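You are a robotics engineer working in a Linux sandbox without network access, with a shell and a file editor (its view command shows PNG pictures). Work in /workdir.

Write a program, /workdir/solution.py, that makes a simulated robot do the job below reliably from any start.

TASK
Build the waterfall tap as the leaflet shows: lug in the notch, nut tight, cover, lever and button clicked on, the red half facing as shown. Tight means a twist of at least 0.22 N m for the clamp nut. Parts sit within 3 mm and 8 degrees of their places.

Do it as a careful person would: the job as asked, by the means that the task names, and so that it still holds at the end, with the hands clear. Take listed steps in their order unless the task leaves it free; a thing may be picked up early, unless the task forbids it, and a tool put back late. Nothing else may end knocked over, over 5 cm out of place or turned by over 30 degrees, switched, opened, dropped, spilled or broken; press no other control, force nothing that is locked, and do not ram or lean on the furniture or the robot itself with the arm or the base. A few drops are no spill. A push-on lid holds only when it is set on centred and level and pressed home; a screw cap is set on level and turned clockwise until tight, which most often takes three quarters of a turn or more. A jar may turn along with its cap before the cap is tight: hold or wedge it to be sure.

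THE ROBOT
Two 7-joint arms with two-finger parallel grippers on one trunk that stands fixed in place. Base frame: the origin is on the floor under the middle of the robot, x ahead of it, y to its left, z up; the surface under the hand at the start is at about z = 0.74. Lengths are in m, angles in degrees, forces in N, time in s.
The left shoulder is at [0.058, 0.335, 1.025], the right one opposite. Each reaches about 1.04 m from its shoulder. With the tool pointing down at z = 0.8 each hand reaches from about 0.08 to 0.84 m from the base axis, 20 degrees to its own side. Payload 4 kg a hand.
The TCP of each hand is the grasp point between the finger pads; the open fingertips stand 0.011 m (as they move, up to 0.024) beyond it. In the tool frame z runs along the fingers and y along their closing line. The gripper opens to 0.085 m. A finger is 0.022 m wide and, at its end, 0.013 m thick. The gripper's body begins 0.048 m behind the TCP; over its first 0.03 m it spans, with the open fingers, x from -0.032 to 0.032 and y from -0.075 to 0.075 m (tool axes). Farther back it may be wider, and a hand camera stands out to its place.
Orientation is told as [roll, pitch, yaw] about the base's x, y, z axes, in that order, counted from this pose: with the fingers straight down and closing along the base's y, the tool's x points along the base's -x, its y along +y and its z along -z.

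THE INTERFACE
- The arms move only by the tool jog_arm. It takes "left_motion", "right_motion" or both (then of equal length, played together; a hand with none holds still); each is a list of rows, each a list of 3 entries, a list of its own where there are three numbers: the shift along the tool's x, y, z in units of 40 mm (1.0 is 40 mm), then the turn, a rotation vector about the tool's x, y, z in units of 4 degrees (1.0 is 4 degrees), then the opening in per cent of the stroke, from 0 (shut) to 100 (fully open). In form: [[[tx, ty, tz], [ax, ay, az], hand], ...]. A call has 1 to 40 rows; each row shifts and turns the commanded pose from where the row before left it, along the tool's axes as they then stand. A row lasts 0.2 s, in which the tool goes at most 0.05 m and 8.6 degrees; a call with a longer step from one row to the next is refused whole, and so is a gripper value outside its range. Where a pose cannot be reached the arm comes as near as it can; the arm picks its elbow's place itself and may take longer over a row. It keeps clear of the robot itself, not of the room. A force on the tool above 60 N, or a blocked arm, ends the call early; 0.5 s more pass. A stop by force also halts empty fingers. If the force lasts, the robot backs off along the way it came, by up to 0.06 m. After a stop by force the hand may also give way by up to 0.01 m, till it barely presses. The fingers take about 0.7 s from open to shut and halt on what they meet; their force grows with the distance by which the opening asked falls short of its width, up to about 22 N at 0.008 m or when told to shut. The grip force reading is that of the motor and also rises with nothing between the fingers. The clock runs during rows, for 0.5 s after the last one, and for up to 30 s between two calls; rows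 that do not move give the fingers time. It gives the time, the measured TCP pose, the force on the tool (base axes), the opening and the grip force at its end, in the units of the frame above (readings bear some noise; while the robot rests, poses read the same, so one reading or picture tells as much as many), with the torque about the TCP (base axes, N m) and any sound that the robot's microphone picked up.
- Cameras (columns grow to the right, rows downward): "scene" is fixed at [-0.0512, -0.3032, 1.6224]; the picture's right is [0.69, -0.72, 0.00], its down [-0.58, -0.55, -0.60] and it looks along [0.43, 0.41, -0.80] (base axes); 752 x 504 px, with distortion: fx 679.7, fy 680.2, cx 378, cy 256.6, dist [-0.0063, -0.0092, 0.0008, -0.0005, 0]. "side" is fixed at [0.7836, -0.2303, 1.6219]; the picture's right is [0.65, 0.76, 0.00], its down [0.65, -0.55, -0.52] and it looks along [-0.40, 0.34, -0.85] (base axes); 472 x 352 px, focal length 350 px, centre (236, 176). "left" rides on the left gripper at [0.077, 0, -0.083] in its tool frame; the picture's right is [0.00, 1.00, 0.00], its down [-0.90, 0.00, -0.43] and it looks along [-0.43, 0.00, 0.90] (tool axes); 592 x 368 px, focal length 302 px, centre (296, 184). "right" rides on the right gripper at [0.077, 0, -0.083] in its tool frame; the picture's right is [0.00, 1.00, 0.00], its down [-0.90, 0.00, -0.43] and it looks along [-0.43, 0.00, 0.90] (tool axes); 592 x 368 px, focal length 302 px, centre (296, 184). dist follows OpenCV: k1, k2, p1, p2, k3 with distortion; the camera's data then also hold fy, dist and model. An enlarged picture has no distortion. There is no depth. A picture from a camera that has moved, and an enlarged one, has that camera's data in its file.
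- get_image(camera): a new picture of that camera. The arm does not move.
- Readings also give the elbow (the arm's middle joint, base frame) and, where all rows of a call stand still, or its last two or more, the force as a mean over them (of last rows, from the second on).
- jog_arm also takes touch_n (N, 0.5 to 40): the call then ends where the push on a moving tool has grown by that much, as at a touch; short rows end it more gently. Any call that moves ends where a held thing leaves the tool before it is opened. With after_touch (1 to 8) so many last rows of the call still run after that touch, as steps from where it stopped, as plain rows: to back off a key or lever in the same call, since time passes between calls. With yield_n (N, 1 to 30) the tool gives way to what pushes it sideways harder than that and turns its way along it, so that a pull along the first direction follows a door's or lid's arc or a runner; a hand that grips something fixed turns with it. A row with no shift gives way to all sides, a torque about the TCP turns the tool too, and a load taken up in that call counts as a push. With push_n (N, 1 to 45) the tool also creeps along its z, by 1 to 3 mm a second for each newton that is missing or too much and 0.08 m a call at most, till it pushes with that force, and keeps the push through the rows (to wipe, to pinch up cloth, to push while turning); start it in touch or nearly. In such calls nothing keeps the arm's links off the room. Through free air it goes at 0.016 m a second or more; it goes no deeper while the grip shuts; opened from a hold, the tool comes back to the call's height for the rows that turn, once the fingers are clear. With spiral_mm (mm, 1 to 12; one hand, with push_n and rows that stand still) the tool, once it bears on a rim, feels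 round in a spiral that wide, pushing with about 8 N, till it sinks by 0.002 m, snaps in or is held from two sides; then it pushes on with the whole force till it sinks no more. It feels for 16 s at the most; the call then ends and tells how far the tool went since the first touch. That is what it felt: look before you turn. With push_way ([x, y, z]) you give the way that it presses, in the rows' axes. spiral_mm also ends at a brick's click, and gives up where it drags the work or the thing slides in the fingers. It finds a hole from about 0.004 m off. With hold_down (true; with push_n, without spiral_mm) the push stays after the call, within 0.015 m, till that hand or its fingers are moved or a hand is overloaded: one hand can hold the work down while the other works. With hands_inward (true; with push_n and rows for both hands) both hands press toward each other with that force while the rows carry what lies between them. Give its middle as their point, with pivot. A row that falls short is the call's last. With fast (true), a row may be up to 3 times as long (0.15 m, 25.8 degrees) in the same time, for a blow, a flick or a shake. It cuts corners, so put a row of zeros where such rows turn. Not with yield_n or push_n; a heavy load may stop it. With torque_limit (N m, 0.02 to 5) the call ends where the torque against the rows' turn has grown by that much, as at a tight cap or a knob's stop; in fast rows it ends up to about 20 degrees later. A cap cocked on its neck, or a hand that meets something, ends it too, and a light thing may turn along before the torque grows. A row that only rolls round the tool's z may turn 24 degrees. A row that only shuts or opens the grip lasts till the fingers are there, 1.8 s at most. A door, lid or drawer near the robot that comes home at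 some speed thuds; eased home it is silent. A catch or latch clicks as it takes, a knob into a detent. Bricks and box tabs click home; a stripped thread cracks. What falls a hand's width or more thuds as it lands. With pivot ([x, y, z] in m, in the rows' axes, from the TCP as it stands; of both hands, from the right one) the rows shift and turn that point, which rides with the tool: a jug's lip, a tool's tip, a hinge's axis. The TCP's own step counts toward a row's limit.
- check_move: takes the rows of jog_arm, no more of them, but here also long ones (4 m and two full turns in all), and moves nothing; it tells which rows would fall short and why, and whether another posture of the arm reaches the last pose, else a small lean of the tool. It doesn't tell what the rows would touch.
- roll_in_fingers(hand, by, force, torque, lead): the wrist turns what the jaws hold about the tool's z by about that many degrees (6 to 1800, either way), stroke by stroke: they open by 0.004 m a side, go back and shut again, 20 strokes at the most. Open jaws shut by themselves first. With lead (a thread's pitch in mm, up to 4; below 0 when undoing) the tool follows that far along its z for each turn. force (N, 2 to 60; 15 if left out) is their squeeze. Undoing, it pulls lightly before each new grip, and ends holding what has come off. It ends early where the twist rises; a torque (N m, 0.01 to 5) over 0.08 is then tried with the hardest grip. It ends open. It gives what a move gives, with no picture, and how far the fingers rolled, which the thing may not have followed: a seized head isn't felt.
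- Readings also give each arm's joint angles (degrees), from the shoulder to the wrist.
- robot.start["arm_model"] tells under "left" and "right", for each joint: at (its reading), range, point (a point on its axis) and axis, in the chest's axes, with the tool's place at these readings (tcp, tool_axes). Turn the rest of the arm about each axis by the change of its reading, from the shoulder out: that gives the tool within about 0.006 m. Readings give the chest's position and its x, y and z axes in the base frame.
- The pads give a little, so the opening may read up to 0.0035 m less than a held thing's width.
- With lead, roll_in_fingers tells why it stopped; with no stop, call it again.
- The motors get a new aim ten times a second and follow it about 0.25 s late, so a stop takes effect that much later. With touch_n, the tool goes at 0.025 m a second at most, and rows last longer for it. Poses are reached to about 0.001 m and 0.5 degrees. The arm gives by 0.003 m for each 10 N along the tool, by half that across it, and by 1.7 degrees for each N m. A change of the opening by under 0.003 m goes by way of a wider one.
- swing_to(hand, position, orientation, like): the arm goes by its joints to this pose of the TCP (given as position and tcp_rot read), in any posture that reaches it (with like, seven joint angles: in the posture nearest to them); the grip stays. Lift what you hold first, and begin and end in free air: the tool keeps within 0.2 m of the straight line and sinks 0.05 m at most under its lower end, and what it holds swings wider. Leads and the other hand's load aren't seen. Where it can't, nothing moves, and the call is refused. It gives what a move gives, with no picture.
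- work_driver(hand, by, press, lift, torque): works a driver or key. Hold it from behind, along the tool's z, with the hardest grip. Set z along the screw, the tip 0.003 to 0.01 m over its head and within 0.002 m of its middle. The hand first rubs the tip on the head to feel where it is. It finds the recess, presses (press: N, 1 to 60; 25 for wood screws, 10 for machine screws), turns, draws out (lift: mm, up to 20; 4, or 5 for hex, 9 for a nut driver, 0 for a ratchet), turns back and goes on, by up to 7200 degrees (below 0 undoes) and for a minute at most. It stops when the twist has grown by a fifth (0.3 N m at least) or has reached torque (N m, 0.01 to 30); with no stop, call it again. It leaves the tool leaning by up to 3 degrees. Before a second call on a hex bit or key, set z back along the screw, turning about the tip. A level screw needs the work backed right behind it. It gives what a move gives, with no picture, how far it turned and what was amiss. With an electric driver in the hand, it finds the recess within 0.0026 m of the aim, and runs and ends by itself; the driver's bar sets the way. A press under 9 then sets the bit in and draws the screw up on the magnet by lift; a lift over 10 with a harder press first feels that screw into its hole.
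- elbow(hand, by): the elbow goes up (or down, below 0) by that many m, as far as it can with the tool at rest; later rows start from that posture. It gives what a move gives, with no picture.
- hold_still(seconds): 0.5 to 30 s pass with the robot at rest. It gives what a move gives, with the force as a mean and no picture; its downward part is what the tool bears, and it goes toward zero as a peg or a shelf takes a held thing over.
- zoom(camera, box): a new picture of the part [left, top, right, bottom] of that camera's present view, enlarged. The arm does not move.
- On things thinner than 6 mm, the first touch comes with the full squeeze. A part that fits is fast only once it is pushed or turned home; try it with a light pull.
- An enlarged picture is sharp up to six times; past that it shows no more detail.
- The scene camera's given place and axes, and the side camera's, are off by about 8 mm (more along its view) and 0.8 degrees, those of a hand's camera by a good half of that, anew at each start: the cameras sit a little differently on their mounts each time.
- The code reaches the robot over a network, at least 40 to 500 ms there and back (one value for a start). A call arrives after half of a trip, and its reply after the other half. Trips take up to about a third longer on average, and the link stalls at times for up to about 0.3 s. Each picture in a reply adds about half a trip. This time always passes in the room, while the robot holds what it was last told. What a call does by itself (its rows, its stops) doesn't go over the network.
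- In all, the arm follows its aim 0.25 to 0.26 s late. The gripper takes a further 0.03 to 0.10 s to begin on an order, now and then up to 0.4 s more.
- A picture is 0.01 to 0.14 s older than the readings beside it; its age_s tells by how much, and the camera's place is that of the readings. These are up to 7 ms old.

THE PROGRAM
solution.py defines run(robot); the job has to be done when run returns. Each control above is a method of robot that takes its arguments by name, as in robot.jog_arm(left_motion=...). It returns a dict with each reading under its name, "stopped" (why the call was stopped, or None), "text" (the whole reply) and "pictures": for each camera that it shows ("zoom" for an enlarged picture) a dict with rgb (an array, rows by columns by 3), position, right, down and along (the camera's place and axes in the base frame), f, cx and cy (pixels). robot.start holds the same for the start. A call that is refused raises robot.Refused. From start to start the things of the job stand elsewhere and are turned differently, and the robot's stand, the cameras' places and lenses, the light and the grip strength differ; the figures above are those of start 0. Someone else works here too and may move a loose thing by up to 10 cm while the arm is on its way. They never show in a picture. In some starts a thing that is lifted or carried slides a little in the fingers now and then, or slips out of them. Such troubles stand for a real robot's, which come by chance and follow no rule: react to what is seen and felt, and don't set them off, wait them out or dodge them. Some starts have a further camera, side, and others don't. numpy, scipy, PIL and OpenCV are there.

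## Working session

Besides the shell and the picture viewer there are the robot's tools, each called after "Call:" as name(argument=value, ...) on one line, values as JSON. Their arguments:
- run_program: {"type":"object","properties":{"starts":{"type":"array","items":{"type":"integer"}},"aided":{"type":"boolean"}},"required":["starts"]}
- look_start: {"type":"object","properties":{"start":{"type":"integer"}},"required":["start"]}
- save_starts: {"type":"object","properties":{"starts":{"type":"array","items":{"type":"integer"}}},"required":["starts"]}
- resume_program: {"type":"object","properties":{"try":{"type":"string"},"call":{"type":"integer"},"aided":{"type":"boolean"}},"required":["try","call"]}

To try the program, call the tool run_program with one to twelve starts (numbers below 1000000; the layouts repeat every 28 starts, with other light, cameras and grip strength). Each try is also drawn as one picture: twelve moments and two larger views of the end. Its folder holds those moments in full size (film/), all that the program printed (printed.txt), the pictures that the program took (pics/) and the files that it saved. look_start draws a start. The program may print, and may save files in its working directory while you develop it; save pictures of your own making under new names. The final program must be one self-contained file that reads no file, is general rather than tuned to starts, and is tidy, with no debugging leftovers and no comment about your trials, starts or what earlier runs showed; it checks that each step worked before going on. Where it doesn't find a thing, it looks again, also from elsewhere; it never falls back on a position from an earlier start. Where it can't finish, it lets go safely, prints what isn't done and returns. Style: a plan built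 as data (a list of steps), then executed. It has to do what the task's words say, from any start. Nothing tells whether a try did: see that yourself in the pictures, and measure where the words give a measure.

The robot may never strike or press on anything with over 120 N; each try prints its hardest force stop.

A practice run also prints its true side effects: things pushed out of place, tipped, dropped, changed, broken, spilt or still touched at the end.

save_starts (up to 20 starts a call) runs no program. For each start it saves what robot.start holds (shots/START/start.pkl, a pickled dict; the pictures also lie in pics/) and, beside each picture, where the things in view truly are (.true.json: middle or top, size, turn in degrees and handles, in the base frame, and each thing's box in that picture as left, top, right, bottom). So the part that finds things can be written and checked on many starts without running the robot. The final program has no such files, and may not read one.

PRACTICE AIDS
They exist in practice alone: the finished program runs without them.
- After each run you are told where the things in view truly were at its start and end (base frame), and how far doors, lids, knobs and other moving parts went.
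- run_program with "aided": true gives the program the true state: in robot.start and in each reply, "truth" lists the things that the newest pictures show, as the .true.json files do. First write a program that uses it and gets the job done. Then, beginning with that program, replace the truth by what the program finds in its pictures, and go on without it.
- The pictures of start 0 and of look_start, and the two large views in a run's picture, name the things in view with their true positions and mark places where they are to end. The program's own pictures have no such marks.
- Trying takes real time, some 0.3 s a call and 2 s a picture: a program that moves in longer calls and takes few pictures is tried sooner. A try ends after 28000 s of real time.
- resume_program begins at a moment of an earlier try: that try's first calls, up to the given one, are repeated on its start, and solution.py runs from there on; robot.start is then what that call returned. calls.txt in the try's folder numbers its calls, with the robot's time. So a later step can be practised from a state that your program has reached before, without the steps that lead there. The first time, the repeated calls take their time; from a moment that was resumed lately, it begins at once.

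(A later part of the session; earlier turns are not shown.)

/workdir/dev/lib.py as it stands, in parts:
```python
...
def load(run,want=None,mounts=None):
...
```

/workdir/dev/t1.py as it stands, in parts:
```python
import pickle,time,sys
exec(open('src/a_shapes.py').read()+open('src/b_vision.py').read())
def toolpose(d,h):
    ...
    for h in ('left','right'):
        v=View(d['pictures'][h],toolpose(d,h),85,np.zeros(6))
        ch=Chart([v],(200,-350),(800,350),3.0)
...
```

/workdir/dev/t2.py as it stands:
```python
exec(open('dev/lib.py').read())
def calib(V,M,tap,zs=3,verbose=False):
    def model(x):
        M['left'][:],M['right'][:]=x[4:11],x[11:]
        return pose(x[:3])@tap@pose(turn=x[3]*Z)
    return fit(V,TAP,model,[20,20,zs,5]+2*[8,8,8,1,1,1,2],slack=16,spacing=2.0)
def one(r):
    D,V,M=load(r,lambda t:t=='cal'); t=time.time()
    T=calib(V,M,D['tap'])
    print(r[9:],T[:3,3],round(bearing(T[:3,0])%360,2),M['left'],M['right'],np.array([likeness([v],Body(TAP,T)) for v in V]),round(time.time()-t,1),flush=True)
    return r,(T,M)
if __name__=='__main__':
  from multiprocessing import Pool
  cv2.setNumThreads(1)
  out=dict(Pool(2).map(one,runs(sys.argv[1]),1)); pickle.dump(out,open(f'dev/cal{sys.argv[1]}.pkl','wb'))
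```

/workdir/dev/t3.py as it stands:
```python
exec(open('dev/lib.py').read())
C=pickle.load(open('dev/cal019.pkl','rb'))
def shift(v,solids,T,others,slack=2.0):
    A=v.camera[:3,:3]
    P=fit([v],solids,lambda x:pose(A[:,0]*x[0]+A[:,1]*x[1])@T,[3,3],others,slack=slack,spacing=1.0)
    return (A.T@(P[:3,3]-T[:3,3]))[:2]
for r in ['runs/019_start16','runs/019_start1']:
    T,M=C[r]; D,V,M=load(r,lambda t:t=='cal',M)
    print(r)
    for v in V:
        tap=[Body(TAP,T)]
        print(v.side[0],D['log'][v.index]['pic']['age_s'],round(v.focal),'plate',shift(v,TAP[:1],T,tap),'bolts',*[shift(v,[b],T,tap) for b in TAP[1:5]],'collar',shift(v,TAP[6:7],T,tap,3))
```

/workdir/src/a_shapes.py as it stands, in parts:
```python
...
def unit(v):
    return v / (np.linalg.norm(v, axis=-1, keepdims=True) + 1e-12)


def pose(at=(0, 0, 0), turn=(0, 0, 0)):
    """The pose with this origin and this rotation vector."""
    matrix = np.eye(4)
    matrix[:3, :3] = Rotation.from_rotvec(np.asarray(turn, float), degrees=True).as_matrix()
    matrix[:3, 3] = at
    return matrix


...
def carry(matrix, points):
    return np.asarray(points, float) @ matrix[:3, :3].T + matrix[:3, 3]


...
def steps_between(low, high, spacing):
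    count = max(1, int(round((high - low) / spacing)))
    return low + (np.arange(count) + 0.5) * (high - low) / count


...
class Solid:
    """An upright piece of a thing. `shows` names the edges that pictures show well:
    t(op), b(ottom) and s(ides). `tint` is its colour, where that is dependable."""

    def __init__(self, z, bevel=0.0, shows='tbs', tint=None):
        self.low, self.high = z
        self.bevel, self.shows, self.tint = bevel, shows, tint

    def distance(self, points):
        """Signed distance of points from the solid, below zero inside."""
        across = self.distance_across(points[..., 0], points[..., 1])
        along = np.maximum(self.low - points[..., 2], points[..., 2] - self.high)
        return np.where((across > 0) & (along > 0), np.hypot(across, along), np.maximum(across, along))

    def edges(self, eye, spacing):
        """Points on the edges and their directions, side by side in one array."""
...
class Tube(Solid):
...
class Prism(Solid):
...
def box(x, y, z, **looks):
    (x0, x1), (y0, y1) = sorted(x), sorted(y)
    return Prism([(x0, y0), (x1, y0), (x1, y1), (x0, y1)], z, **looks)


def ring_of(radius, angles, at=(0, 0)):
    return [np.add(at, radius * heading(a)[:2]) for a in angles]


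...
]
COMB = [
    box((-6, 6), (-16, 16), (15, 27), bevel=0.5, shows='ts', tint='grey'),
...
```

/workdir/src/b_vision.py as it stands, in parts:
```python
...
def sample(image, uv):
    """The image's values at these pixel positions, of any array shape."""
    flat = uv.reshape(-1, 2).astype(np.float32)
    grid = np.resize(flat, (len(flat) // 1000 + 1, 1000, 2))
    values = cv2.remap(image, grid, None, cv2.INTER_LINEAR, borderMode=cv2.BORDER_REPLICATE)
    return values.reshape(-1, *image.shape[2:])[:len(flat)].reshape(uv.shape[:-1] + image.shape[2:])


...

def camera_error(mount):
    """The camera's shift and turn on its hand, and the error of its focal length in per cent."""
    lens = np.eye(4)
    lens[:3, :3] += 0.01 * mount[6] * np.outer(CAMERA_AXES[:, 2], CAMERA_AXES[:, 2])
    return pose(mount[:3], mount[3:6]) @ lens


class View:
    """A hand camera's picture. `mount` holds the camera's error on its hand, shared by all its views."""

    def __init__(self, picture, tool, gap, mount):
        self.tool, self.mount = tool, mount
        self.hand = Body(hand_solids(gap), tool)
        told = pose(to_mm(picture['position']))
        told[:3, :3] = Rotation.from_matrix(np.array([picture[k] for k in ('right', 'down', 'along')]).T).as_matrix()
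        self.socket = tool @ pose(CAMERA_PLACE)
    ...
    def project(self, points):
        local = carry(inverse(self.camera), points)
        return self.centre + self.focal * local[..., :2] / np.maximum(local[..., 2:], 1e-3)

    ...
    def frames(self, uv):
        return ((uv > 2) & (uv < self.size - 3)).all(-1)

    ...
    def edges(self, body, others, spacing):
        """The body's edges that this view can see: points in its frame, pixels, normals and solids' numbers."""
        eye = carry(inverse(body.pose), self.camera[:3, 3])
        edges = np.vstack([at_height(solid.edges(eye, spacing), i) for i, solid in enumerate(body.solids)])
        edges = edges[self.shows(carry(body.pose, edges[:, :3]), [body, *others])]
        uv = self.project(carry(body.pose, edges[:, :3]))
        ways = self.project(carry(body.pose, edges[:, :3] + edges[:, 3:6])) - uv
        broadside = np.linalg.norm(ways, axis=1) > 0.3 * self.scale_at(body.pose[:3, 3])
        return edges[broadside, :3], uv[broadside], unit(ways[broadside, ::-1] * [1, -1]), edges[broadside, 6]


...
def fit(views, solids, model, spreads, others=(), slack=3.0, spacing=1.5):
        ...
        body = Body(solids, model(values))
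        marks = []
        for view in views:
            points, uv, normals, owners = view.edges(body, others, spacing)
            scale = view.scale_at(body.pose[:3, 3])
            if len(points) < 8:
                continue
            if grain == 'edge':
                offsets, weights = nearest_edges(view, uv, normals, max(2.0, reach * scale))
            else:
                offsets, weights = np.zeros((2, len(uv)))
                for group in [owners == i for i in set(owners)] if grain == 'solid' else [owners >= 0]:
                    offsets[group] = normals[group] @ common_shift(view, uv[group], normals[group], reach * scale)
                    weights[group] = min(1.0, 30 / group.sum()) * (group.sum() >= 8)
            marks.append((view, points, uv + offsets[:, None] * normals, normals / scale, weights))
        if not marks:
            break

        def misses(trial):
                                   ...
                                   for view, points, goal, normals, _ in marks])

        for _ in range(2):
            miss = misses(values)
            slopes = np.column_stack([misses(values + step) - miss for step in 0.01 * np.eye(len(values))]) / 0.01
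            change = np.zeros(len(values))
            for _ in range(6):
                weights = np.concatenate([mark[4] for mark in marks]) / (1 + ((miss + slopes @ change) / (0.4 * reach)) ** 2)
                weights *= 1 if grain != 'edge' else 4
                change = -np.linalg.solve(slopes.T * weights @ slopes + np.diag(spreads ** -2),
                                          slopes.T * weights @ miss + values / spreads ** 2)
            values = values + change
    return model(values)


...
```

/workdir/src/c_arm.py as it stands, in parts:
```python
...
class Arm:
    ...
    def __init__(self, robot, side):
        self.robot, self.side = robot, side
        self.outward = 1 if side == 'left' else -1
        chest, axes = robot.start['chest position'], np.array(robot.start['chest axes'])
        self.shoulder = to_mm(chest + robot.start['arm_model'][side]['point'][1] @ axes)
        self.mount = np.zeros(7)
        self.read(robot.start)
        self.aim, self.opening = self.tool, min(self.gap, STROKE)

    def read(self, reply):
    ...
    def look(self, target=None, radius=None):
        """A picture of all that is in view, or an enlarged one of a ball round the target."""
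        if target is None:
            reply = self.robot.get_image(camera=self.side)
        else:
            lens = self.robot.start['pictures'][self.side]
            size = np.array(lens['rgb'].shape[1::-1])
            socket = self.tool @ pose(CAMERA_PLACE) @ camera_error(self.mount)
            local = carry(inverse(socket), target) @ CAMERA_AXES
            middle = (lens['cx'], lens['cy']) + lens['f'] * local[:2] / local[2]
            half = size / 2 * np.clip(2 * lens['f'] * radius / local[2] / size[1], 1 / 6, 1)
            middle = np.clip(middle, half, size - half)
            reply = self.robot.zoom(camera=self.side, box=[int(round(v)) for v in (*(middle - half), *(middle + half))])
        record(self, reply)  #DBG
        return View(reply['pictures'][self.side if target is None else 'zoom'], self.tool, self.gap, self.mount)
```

```bash
cd /workdir; python3 - <<'E'
s=open('src/b_vision.py').read()
a=s.index("def camera_error"); b=s.index("class View:")
s=s[:a]+s[b:]
s=s.replace("camera_error(self.mount)","pose(self.mount[:3], self.mount[3:])")
open('src/b_vision.py','w').write(s)
s=open('src/c_arm.py').read()
s=s.replace("np.zeros(7)","np.zeros(6)").replace("camera_error(self.mount)","pose(self.mount[:3], self.mount[3:])")
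open('src/c_arm.py','w').write(s)
s=open('src/a_shapes.py').read()
a=s.index("TAP = ["); b=s.index("COMB = [")
s=s[:a]+'''TAP = [
    box((-62, 48), (-62, 62), (0, 14), bevel=0.8, shows='t', tint='dark'),
    *(Prism(ring_of(4.6, range(0, 360, 60), (x, y)), (14, 17), shows='t', tint='pale')
      for x in (-50, 36) for y in (-50, 50)),
    Tube(25, (14, 104), bore=16, shows=''),
    Tube(19, (104, 116), bore=16.1, bevel=0.8, shows='t'),
    Tube(8, (14, 52), bore=4.5, at=(-42, 0), shows='t'),
    box((20, 123), (-19.6, 19.6), (57, 62), shows=''),
    *(box((20, 123), (16.3 * side, 19.6 * side), (62, 76), shows='') for side in (-1, 1)),
]
'''+s[b:]
open('src/a_shapes.py','w').write(s)
E
sed -i 's/np.zeros(7)/np.zeros(6)/g' dev/lib.py; sed -i 's/x\[4:11\],x\[11:\]/x[4:10],x[10:]/; s/8,8,8,1,1,1,2/8,8,8,1,1,1/' dev/t2.py; export OMP_NUM_THREADS=1 OPENBLAS_NUM_THREADS=1; python3 dev/t2.py 019
cat > dev/scan2.py <<'E'
exec(open('dev/lib.py').read())
from scipy.ndimage import maximum_filter
def response(v,P,W,ok):
    uv=v.project(P); n=unit((v.project(P+0.1*W)-uv)[...,::-1]*[1,-1])
    g=np.linalg.norm(sample(v.image,uv+0.5*n)-sample(v.image,uv-0.5*n),axis=-1); t=n[...,::-1]*[1,-1]
    gt=np.linalg.norm(sample(v.image,uv+0.5*t)-sample(v.image,uv-0.5*t),axis=-1)
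    return np.sqrt(np.clip(g-gt,0,None))*ok
def peaks(S,a,b,k=6,size=9):
    idx=np.argwhere(S==maximum_filter(S,size)); idx=sorted(idx,key=lambda i:-S[tuple(i)])[:k]
    return ' '.join(f'(z{a[i]:.1f} {b[j]:.1f}: {S[i,j]:.3f})' for i,j in idx)
def rings(items,zs,rs,at=(0,0),arc=(0,360)):
    A=np.radians(steps_between(*arc,(arc[1]-arc[0])/36)); ZZ,RR,AA=np.meshgrid(zs,rs,A,indexing='ij'); S=0
    P=np.stack([at[0]+RR*np.cos(AA),at[1]+RR*np.sin(AA),ZZ],-1); W=np.stack([-np.sin(AA),np.cos(AA),0*AA],-1)
    for v,T in items: Q=carry(T,P); S=S+response(v,Q,W@T[:3,:3].T,v.frames(v.project(Q))).mean(2)
    return S/len(items)
def lines(items,zs,es,ts,axis):
    ZZ,EE,TT=np.meshgrid(zs,es,ts,indexing='ij'); S=0
    P=np.stack([TT,EE,ZZ] if axis=='x' else [EE,TT,ZZ],-1); W=0*P+(X if axis=='x' else Y)
    for v,T in items: Q=carry(T,P); S=S+response(v,Q,W@T[:3,:3].T,v.frames(v.project(Q))).mean(2)
    return S/len(items)
ar=lambda a,b,s=0.2:np.arange(a,b,s)
if __name__=='__main__':
    C=pickle.load(open('dev/cal019.pkl','rb')); items=[]
    for r in list(C)[:7]:
        T,M=C[r]; D,V,M=load(r,lambda t:t=='cal',M)
        for v in V: v.tints=v.field=None; items.append((v,T))
    def L(name,zs,es,ts,axis): print(name,peaks(lines(items,zs,es,ts,axis),zs,es,4))
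    def Rg(name,zs,rs,**k): print(name,peaks(rings(items,zs,rs,**k),zs,rs,5))
    L('plate y+',ar(-3,18),ar(58,65),ar(-55,40,4),'x'); L('plate y-',ar(-3,18),ar(-65,-58),ar(-55,40,4),'x')
    L('plate back',ar(-3,18),ar(-65,-58),ar(-55,55,4),'y'); L('plate front',ar(-3,18),ar(44,52),np.r_[ar(-58,-35,2),ar(35,58,2)],'y')
    Rg('collar',ar(112,120),ar(13,21)); Rg('body',ar(98,108),ar(21,27))
    for x in (-42.4,-42,-41.6): Rg(f'guide{x}',ar(48,56),ar(2,10),at=(x,0))
    L('wall+',ar(55,80),ar(14,22),ar(40,115,4),'x'); L('wall-',ar(55,80),ar(-22,-14),ar(40,115,4),'x'); L('tip',ar(55,80),ar(118,128),ar(-14,14,2),'y')
    L('ribs',ar(70,80),ar(60,90),np.r_[ar(-16,-13.5,0.5),ar(13.8,16.2,0.5)],'y')
    L('bolt',ar(14,20),ar(44,56),np.r_[ar(-51.5,-48.4,0.5),ar(34.5,37.6,0.5)],'x')
E
python3 dev/scan2.py
```

```text
start4 [405.4  -30.86  -0.76] 180.04 [-1.23  0.82  2.17 -0.21 -0.14 -0.28] [ 4.05  0.33  1.03  0.18 -0.04  0.09] [0.81 0.8  0.84 0.82 0.79 0.83 0.75 0.81 0.74 0.84] 8.0
start1 [454.8   19.71  -0.21] 179.92 [ 2.22 -1.01  4.33 -0.11  0.16  0.01] [-5.44 -5.51 10.78  0.19  0.13 -0.37] [0.79 0.81 0.81 0.82 0.8  0.8  0.76 0.82 0.74 0.85] 9.1
start5 [405.2   20.33  -0.38] 179.96 [ 0.88 -1.78  0.74  0.03  0.4   0.03] [  3.86   1.92 -10.4    0.27  -0.1    0.  ] [0.79 0.81 0.78 0.81 0.79 0.82 0.75 0.84 0.76 0.85] 6.5
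start6 [555.38  19.64   0.27] 179.87 [ 3.11 -2.12 -3.36 -0.35  0.39  0.1 ] [ 2.06 -1.66 -3.61 -0.22  0.27 -0.33] [0.82 0.85 0.85 0.83 0.82 0.76 0.7  0.79 0.71 0.78] 6.0
start9 [504.87 -80.1   -0.29] 179.89 [ 3.55 -4.06 -2.75  0.14  0.32  0.32] [-2.7   0.3   6.87 -0.02 -0.1   0.2 ] [0.79 0.8  0.81 0.78 0.76 0.82 0.72 0.84 0.75 0.84] 8.7
start11 [455.49  69.91   0.48] 179.99 [ 2.42  1.43 -1.35  0.25  0.43  0.12] [ 1.4  -0.37  8.09  0.23  0.04 -0.16] [0.83 0.83 0.82 0.84 0.8  0.77 0.76 0.79 0.76 0.82] 9.6
start13 [454.69 -80.01  -0.76] 179.94 [-0.83  1.87  3.17  0.53  0.24  0.02] [-3.3  -4.29 -2.7  -0.36  0.2   0.13] [0.79 0.79 0.81 0.78 0.79 0.81 0.74 0.82 0.69 0.82] 6.5
start12 [404.43 -79.91  -0.11] 179.97 [-0.13  3.    2.48 -0.12 -0.51  0.17] [-1.07 -0.62  4.97 -0.44  0.35  0.4 ] [0.81 0.84 0.84 0.86 0.79 0.83 0.74 0.83 0.75 0.85] 9.4
start14 [504.67 -30.2    0.76] 179.82 [-1.17  1.51  7.57  0.37 -0.55  0.19] [-3.3  -2.31  3.62  0.06  0.08  0.31] [0.78 0.81 0.83 0.82 0.81 0.82 0.77 0.89 0.76 0.84] 8.0
start16 [655.02 -80.4    0.02] 179.91 [ 3.25  5.32  2.69 -0.07  0.28  0.6 ] [-1.82  0.41 -1.85  0.25  0.51 -0.19] [0.82 0.82 0.88 0.87 0.8  0.83 0.69 0.86 0.77 0.85] 9.1
plate y+ (z13.4 61.4: 0.509) (z3.2 59.8: 0.200)
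plate y- (z12.6 -61.6: 0.477)
plate back (z14.4 -61.0: 0.432) (z0.0 -63.0: 0.324) (z17.8 -63.4: 0.216)
plate front (z11.6 48.0: 0.395) (z1.2 47.2: 0.241)
collar (z116.0 16.2: 0.549) (z116.0 18.2: 0.372) (z112.0 19.4: 0.267)
body (z104.4 24.8: 0.342) (z107.6 21.0: 0.234) (z100.6 21.0: 0.226)
guide-42.4 (z52.4 4.4: 0.367) (z52.6 8.2: 0.326)
guide-42 (z52.4 4.4: 0.411) (z52.4 8.2: 0.358)
guide-41.6 (z52.2 4.4: 0.405) (z52.2 8.2: 0.352)
wall+ (z75.8 16.2: 0.276) (z76.4 19.4: 0.257) (z72.0 15.2: 0.247) (z64.0 16.2: 0.245)
wall- (z75.2 -16.2: 0.255) (z79.4 -17.2: 0.241) (z76.6 -19.0: 0.237) (z62.6 -16.6: 0.237)
tip (z62.4 123.4: 0.144) (z79.8 126.8: 0.044) (z57.8 122.6: 0.039) (z72.6 125.4: 0.038)
ribs (z75.8 65.6: 0.470) (z75.8 67.8: 0.360) (z75.6 82.8: 0.284) (z75.8 85.0: 0.238)
bolt (z17.2 45.6: 0.548) (z17.4 53.8: 0.539)
```

```bash
cd /workdir; python3 - <<'E'
s=open('src/a_shapes.py').read()
s=s.replace('''    t(op), b(ottom) and s(ides). `tint` is its colour, where that is dependable."""

    def __init__(self, z, bevel=0.0, shows='tbs', tint=None):
        self.low, self.high = z
        self.bevel, self.shows, self.tint = bevel, shows, tint
''','''    t(op), b(ottom) and s(ides); `trust` is their weight in a fine measurement.
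    `tint` is its colour, where that is dependable."""

    def __init__(self, z, bevel=0.0, shows='tbs', trust=1.0, tint=None):
        self.low, self.high = z
        self.bevel, self.shows, self.trust, self.tint = bevel, shows, trust, tint
''')
s=s.replace("(0, 14), bevel=0.8, shows='t', tint='dark')","(0, 13.5), bevel=0.5, shows='t', trust=0.02, tint='dark')").replace("ring_of(4.6,","ring_of(4.7,").replace("bore=16.1, bevel=0.8","bore=16.2, bevel=0.8").replace("Tube(8, (14, 52), bore=4.5, at=(-42, 0), shows='t')","Tube(8.2, (14, 52.3), bore=4.4, at=(-42, 0), shows='t', trust=0.3)")
open('src/a_shapes.py','w').write(s)
s=open('src/b_vision.py').read()
s=s.replace('''max(2.0, reach * scale))
            else:''','''max(2.0, reach * scale))
                weights = 4 * weights * np.array([solid.trust for solid in solids])[owners]
            else:''').replace("                weights *= 1 if grain != 'edge' else 4\n","").replace("edges[broadside, 6]","edges[broadside, 6].astype(int)")
open('src/b_vision.py','w').write(s)
E
export OMP_NUM_THREADS=1 OPENBLAS_NUM_THREADS=1; sed -i 's/spacing=2.0/spacing=1.2/' dev/t2.py; python3 dev/t2.py 019; python3 dev/t3.py; python3 dev/scan2.py | tail -11; grep -h "TRUE flow" runs/010_start0/printed.txt
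```

```text
start1 [454.69  19.58  -0.19] 180.06 [ 2.79 -1.61  3.33 -0.2   0.13 -0.19] [-5.52 -5.46 11.57  0.22  0.07 -0.38] [0.78 0.8  0.81 0.83 0.83 0.82 0.75 0.81 0.72 0.85] 9.6
start4 [405.3  -30.9   -0.22] 180.12 [-0.51  0.62  0.18 -0.22 -0.16 -0.44] [ 4.48  0.16 -0.16  0.16 -0.07  0.03] [0.81 0.82 0.86 0.86 0.81 0.82 0.77 0.83 0.75 0.85] 9.7
start6 [555.42  19.73   0.65] 179.86 [ 3.47 -2.09 -4.24 -0.33  0.37  0.11] [ 3.03 -2.02 -5.91 -0.28  0.27 -0.35] [0.81 0.83 0.86 0.82 0.81 0.78 0.71 0.82 0.76 0.83] 8.0
start5 [405.39  20.25   0.04] 180.02 [ 1.27 -1.75 -0.87  0.05  0.45 -0.05] [ 3.9   1.53 -9.99  0.22 -0.21 -0.04] [0.81 0.83 0.8  0.83 0.81 0.81 0.75 0.8  0.73 0.84] 8.8
start9 [504.88 -80.09   0.43] 179.9 [ 4.34 -4.2  -4.62  0.15  0.3   0.26] [-2.59  0.34  6.14 -0.01 -0.12  0.2 ] [0.78 0.81 0.82 0.78 0.78 0.82 0.74 0.84 0.75 0.83] 10.9
start11 [455.52  69.95   0.79] 180.02 [ 2.8   1.6  -2.35  0.27  0.43  0.16] [ 1.92 -0.87  6.39  0.17  0.07 -0.34] [0.81 0.82 0.83 0.84 0.8  0.78 0.79 0.81 0.77 0.84] 11.8
start13 [454.68 -80.12  -0.53] 180.17 [-0.15  1.55  1.61  0.52  0.23 -0.21] [-3.56 -4.4  -2.64 -0.32  0.22 -0.06] [0.81 0.8  0.82 0.79 0.82 0.79 0.73 0.81 0.68 0.81] 9.8
start12 [404.46 -79.89   0.44] 179.74 [ 0.16  3.42  1.04 -0.08 -0.5   0.38] [-0.79 -0.39  4.32 -0.45  0.31  0.54] [0.81 0.83 0.85 0.84 0.79 0.82 0.75 0.82 0.75 0.83] 11.6
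start14 [504.56 -30.07   0.92] 179.84 [-0.44  1.33  6.57  0.35 -0.64  0.17] [-3.47 -2.72  4.89  0.04 -0.01  0.2 ] [0.76 0.78 0.84 0.81 0.81 0.82 0.74 0.84 0.75 0.83] 8.7
start16 [655.06 -80.47  -0.13] 180.0 [ 3.19  5.24  2.33 -0.07  0.34  0.51] [-1.74  0.04 -1.89  0.22  0.5  -0.34] [0.81 0.81 0.88 0.87 0.8  0.82 0.68 0.85 0.76 0.83] 8.6
runs/019_start16
l 0.034 578 plate [0.36 0.27] bolts [ 0.23 -0.12] [ 0.42 -0.2 ] [ 0.29 -0.01] [ 0.44 -0.06] collar [0.3  0.15]
l 0.043 647 plate [ 0.31 -0.27] bolts [ 0.2  -0.43] [ 0.25 -0.21] [-0.04 -0.34] [ 0.04 -0.12] collar [-0.01 -0.  ]
l 0.016 826 plate [0.05 0.1 ] bolts [0.13 0.14] [0.03 0.21] [0.06 0.08] [-0.04  0.17] collar [-0.05  0.28]
l 0.03 626 plate [ 0.03 -0.39] bolts [ 0.03 -0.11] [-0.13 -0.11] [ 0.02 -0.26] [-0.17 -0.25] collar [-0.09  0.01]
l 0.045 558 plate [0.05 0.87] bolts [-0.08 -0.14] [-0.12 -0.31] [-0.03 -0.12] [0.09 0.05] collar [0.06 0.08]
r 0.05 576 plate [-0.1  -0.44] bolts [-0.23 -0.28] [ 0.03 -0.31] [-0.17 -0.07] [ 0.04 -0.1 ] collar [0.04 0.15]
r 0.053 647 plate [-0.45  0.81] bolts [-0.16  0.31] [0. 0.] [0.07 0.43] [0. 0.] collar [-0.01  0.2 ]
r 0.046 826 plate [ 0.01 -0.2 ] bolts [-0.03  0.12] [-0.15 -0.  ] [0.01 0.07] [-0.06 -0.03] collar [0.21 0.15]
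r 0.029 628 plate [-0.03  0.62] bolts [ 0.04 -0.18] [ 0.06 -0.08] [0. 0.] [-0.05 -0.19] collar [0.04 0.08]
r 0.045 558 plate [-0.08 -1.01] bolts [ 0.02 -0.5 ] [ 0.07 -0.19] [-0.14 -0.2 ] [-0.16 -0.12] collar [-0.01 -0.16]
runs/019_start1
l 0.11 576 plate [0.3  0.18] bolts [ 0.17 -0.34] [0.39 0.47] [0.18 0.51] [0.39 0.58] collar [0.13 0.52]
l 0.112 649 plate [-0.    0.23] bolts [0.02 0.1 ] [-0.07  0.26] [-0.19  0.09] [-0.3   0.26] collar [-0.47  0.19]
l 0.119 826 plate [ 0.34 -0.34] bolts [ 0.17 -0.01] [-0.02  0.06] [0.1  0.14] [ 0.01 -0.06] collar [-0.03 -0.2 ]
l 0.133 623 plate [0.2  0.84] bolts [ 0.12 -0.07] [-0.09 -0.52] [0. 0.] [-0.07 -0.25] collar [-0.22 -0.21]
l 0.115 555 plate [ 0.12 -0.7 ] bolts [0.08 0.01] [ 0.39 -0.27] [0.27 0.1 ] [0. 0.] collar [ 0.07 -0.25]
r 0.134 578 plate [-0.15 -0.39] bolts [-0.26 -0.45] [ 0.01 -0.41] [-0.28 -0.24] [ 0.04 -0.29] collar [-0.21 -0.12]
r 0.113 647 plate [-0.12 -0.42] bolts [-0.15 -0.1 ] [-0.07 -0.18] [-0.04  0.02] [ 0.21 -0.28] collar [-0.12 -0.03]
r 0.126 822 plate [ 0.4  -0.19] bolts [ 0.11 -0.08] [-0.06  0.01] [0.14 0.07] [-0.   -0.26] collar [0.01 0.14]
r 0.129 626 plate [0.9  0.62] bolts [0.33 0.17] [0.02 0.27] [-0.08  0.04] [-0.07  0.03] collar [0.13 0.12]
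r 0.132 554 plate [ 0.26 -0.52] bolts [ 0.38 -0.32] [ 0.32 -0.04] [0. 0.] [ 0.2  -0.14] collar [0.14 0.02]
plate front (z11.4 48.2: 0.401) (z4.2 48.0: 0.278) (z-3.0 45.4: 0.196)
collar (z116.0 16.2: 0.560) (z116.0 18.4: 0.383) (z112.0 19.4: 0.269)
body (z104.2 24.8: 0.351) (z107.8 21.0: 0.237) (z100.6 21.0: 0.228)
guide-42.4 (z52.2 4.4: 0.398) (z52.4 8.2: 0.351)
guide-42 (z52.0 4.4: 0.429) (z52.2 8.2: 0.372)
guide-41.6 (z52.0 4.4: 0.401) (z52.0 8.2: 0.354)
wall+ (z75.8 16.4: 0.295) (z75.2 19.8: 0.259) (z72.0 15.4: 0.256) (z78.8 18.6: 0.248)
wall- (z75.0 -16.2: 0.259) (z62.6 -16.6: 0.249) (z76.2 -19.0: 0.242) (z74.0 -19.8: 0.239)
tip (z62.8 123.4: 0.163) (z79.8 126.8: 0.047) (z79.2 127.8: 0.045) (z73.8 125.6: 0.044)
ribs (z75.6 65.8: 0.524) (z76.2 67.8: 0.411) (z74.2 68.8: 0.363) (z72.0 67.4: 0.342)
bolt (z16.8 45.8: 0.577) (z17.0 54.0: 0.571)
   TRUE flow comb [0.38, 0.02, 0.816] 90.0 0 [0.802, 0.829]
   TRUE flow comb [0.38, 0.019, 0.815] 90.0 0 [0.802, 0.829]
```

```bash
cd /workdir; ls; ls src dev runs | head -150; cat src/a_shapes.py
```

```text
dev
pics
runs
shots
solution.py
src
start0
v
dev:
ba0.py
base.py
base2.py
build.py
cal0.npy
cal017.pkl
cal019.pkl
collect1.py
lib.py
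m1.py
m2.py
mont.py
obs019.pkl
probe.py
rect.py
scan.py
scan2.py
t1.py
t2.py
t3.py
t4.py
t5.py
t6.py
t7.py

runs:
003_start7
004_start0
005_start0
006_start0
007_start0
008_start0
009_start0
010_start0
011_start0
012_start0
013_start0
014_start0
015_start0
015_start16
015_start8
016_start16
016_start8
017_start0
017_start1
017_start10
017_start16
017_start17
017_start19
017_start2
017_start22
017_start23
017_start3
017_start7
017_start8
018_start1
019_start1
019_start11
019_start12
019_start13
019_start14
019_start16
019_start4
019_start5
019_start6
019_start9

src:
a_shapes.py
b_vision.py
c_arm.py
y_debug.py
"""Builds the waterfall tap: comb, cartridge, nut, cover, lever, button and pop-up rod.

Things are found by fitting models of their shapes to the hand cameras' pictures.
Lengths are in mm and angles in degrees; z counts from the nominal table top.
A pose is a 4 x 4 matrix.
"""
from collections import namedtuple

import cv2
import numpy as np
from scipy.spatial.transform import Rotation

TABLE_HEIGHT = 740.0
X, Y, Z = np.eye(3)


# ---------------------------------------------------------------- geometry

def unit(v):
    return v / (np.linalg.norm(v, axis=-1, keepdims=True) + 1e-12)


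def pose(at=(0, 0, 0), turn=(0, 0, 0)):
    """The pose with this origin and this rotation vector."""
    matrix = np.eye(4)
    matrix[:3, :3] = Rotation.from_rotvec(np.asarray(turn, float), degrees=True).as_matrix()
    matrix[:3, 3] = at
    return matrix


def inverse(matrix):
    return np.linalg.inv(matrix)


def carry(matrix, points):
    return np.asarray(points, float) @ matrix[:3, :3].T + matrix[:3, 3]


def turn_of(matrix):
    return Rotation.from_matrix(matrix[:3, :3]).as_rotvec(degrees=True)


def bearing(v):
    return np.degrees(np.arctan2(v[1], v[0]))


def heading(angle):
    return np.array([np.cos(np.radians(angle)), np.sin(np.radians(angle)), 0.0])


def angle_between(a, b):
    return np.degrees(np.arccos(np.clip(unit(a) @ unit(b), -1, 1)))


def steps_between(low, high, spacing):
    count = max(1, int(round((high - low) / spacing)))
    return low + (np.arange(count) + 0.5) * (high - low) / count


def at_height(xy, z):
    return np.column_stack([xy, np.broadcast_to(z, len(xy))])


# ---------------------------------------------------------------- shapes

class Solid:
    """An upright piece of a thing. `shows` names the edges that pictures show well:
    t(op), b(ottom) and s(ides); `trust` is their weight in a fine measurement.
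    `tint` is its colour, where that is dependable."""

    def __init__(self, z, bevel=0.0, shows='tbs', trust=1.0, tint=None):
        self.low, self.high = z
        self.bevel, self.shows, self.trust, self.tint = bevel, shows, trust, tint

    def distance(self, points):
        """Signed distance of points from the solid, below zero inside."""
        across = self.distance_across(points[..., 0], points[..., 1])
        along = np.maximum(self.low - points[..., 2], points[..., 2] - self.high)
        return np.where((across > 0) & (along > 0), np.hypot(across, along), np.maximum(across, along))

    def edges(self, eye, spacing):
        """Points on the edges and their directions, side by side in one array."""
        found = [np.zeros((0, 6))]
        for letter, z, inset in (('t', self.high, self.bevel), ('b', self.low, 0.0)):
            if letter in self.shows:
                xy, way = self.rim(inset, spacing)
                found.append(np.hstack([at_height(xy, z), at_height(way, 0)]))
        if 's' in self.shows:
            heights = steps_between(self.low, self.high - self.bevel, spacing)
            found.append(np.array([[*xy, z, 0, 0, 1] for xy in self.flanks(eye) for z in heights]))
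        return np.vstack(found)

    def skin(self, spacing, inset=0.0):
        """Points all over the surface."""
        rim = self.rim(0.0, spacing)[0]
        grid = np.stack(np.meshgrid(*(steps_between(a, b, spacing)
                                      for a, b in zip(rim.min(0), rim.max(0)))), -1).reshape(-1, 2)
        face = grid[self.distance_across(*grid.T) < -inset]
        levels = np.linspace(self.low + inset, self.high - inset, int((self.high - self.low) / spacing) + 2)
        return np.vstack([at_height(face, self.high), at_height(face, self.low)]
                         + [at_height(rim, z) for z in levels])


class Tube(Solid):
    def __init__(self, radius, z, bore=0.0, at=(0, 0), **looks):
        super().__init__(z, **looks)
        self.radius, self.bore, self.at = radius, bore, np.array(at, float)

    def distance_across(self, x, y):
        r = np.hypot(x - self.at[0], y - self.at[1])
        return np.maximum(r - self.radius, self.bore - r) if self.bore else r - self.radius

    def rim(self, inset, spacing):
        points, ways = [], []
        for r in filter(None, (self.radius - inset, self.bore)):
            angles = steps_between(0, 2 * np.pi, min(spacing / r, np.pi / 6))
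            points.append(self.at + r * np.column_stack([np.cos(angles), np.sin(angles)]))
            ways.append(np.column_stack([-np.sin(angles), np.cos(angles)]))
        return np.vstack(points), np.vstack(ways)

    def flanks(self, eye):
        toward = eye[:2] - self.at
        spread = np.degrees(np.arccos(min(1.0, self.radius / (np.linalg.norm(toward) + 1e-9))))
        return [self.at + self.radius * heading(bearing(toward) + side)[:2] for side in (spread, -spread)]


class Prism(Solid):
    def __init__(self, corners, z, **looks):
        """The corners of a convex outline, counter-clockwise."""
        super().__init__(z, **looks)
        self.corners = np.array(corners, float)
        sides = np.roll(self.corners, -1, axis=0) - self.corners
        self.lengths, self.ways = np.linalg.norm(sides, axis=1), unit(sides)
        self.normals = self.ways[:, ::-1] * [1, -1]

    def distance_across(self, x, y):
        return np.max([(x - c[0]) * n[0] + (y - c[1]) * n[1] for c, n in zip(self.corners, self.normals)], axis=0)

    def rim(self, inset, spacing):
        rows = np.array([[*(corner + s * way - inset * normal), *way]
                         for corner, way, normal, length in zip(self.corners, self.ways, self.normals, self.lengths)
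                         for s in steps_between(inset, length - inset, spacing)])
        return rows[:, :2], rows[:, 2:]

    def flanks(self, eye):
        return self.corners


def box(x, y, z, **looks):
    (x0, x1), (y0, y1) = sorted(x), sorted(y)
    return Prism([(x0, y0), (x1, y0), (x1, y1), (x0, y1)], z, **looks)


def ring_of(radius, angles, at=(0, 0)):
    return [np.add(at, radius * heading(a)[:2]) for a in angles]


class Body(namedtuple('Body', 'solids pose')):
    """Solids at a pose."""

    def distance(self, points):
        local = carry(inverse(self.pose), points)
        return np.min([solid.distance(local) for solid in self.solids], axis=0)

    def skin(self, spacing):
        return carry(self.pose, np.vstack([solid.skin(spacing) for solid in self.solids]))


# Every part has its origin in the middle of its foot, z up, and x where the spout points in the end.
TAP = [
    box((-62, 48), (-62, 62), (0, 13.5), bevel=0.5, shows='t', trust=0.02, tint='dark'),
    *(Prism(ring_of(4.7, range(0, 360, 60), (x, y)), (14, 17), shows='t', tint='pale')
      for x in (-50, 36) for y in (-50, 50)),
    Tube(25, (14, 104), bore=16, shows=''),
    Tube(19, (104, 116), bore=16.2, bevel=0.8, shows='t'),
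    Tube(8.2, (14, 52.3), bore=4.4, at=(-42, 0), shows='t', trust=0.3),
    box((20, 123), (-19.6, 19.6), (57, 62), shows=''),
    *(box((20, 123), (16.3 * side, 19.6 * side), (62, 76), shows='') for side in (-1, 1)),
]
COMB = [
    box((-6, 6), (-16, 16), (15, 27), bevel=0.5, shows='ts', tint='grey'),
    box((-6, 6), (-16, 16), (0, 15), shows='s'),
]
CARTRIDGE = [
    Tube(15, (0, 42), bevel=0.5, tint='blue'),
    Tube(10.4, (42, 57), tint='grey'),
    box((-4.5, 4.5), (-4.5, 4.5), (57, 71), bevel=0.5, shows='ts'),
    box((14.5, 18), (-2.75, 2.75), (29, 40), shows='ts', tint='yellow'),
]
NUT = [
    Tube(22, (13, 16), bore=10.9, bevel=0.6, shows='t'),
    Tube(22, (0, 13), bore=19, shows='bs'),
]
COVER = [
    Tube(13, (24, 26), bore=11.2, shows='t'),
    Tube(23.6, (17, 19), bore=12, shows='t', tint='grey'),
    Tube(25, (0, 15), bore=22.6, shows='bs'),
]
LEVER = [
    Tube(22, (18, 24), bore=6.9, bevel=2.5, shows='t', tint='grey'),
    Tube(22, (0, 18), shows='bs'),
    box((20, 66), (-10.5, 10.5), (16, 22.5), bevel=0.8, shows='t', tint='grey'),
]
BUTTON = [
    Prism(ring_of(8.2, range(180, 361, 20)), (14, 14.8), shows='t', tint='red'),
    Prism(ring_of(8.2, range(0, 181, 20)), (14, 14.8), shows='t', tint='blue'),
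    Tube(9.4, (6, 13.5), shows='bs'),
    Tube(6.3, (0, 6), shows='bs'),
]
ROD = [
    Tube(7, (70, 92), bevel=1.7, shows='ts'),
    Tube(3, (0, 70), shows='bs'),
]
STAND = [Tube(27, (0, 32), bore=4.5, bevel=0.5)]


def finger_reach(gap):
    """How far the fingertips stand beyond the TCP at this opening."""
    return np.sqrt(57.2 ** 2 - (gap / 2 - 4.9) ** 2) - 32.7


def hand_solids(gap):
    """The gripper in its tool frame."""
    tip, inner = finger_reach(gap), gap / 2
    fingers = [box((-half, half), (side * inner, side * (inner + thickness)), (tip - back, tip - front))
               for side in (-1, 1)
               for half, thickness, front, back in ((11, 8, 0, 38), (11, 14, 6, 38), (13, 22, 24, 45), (14, 32, 36, 58))]
    return fingers + [box((-20, 20), (-75, 75), (-78, min(tip - 52, -28))),
                      box((-32, 32), (-48, 48), (-78, -48)),
                      box((-60, 44), (-45, 45), (-130, -78)),
                      box((44, 108), (-25, 25), (-125, -72)),
                      Tube(48, (-330, -130))]
```

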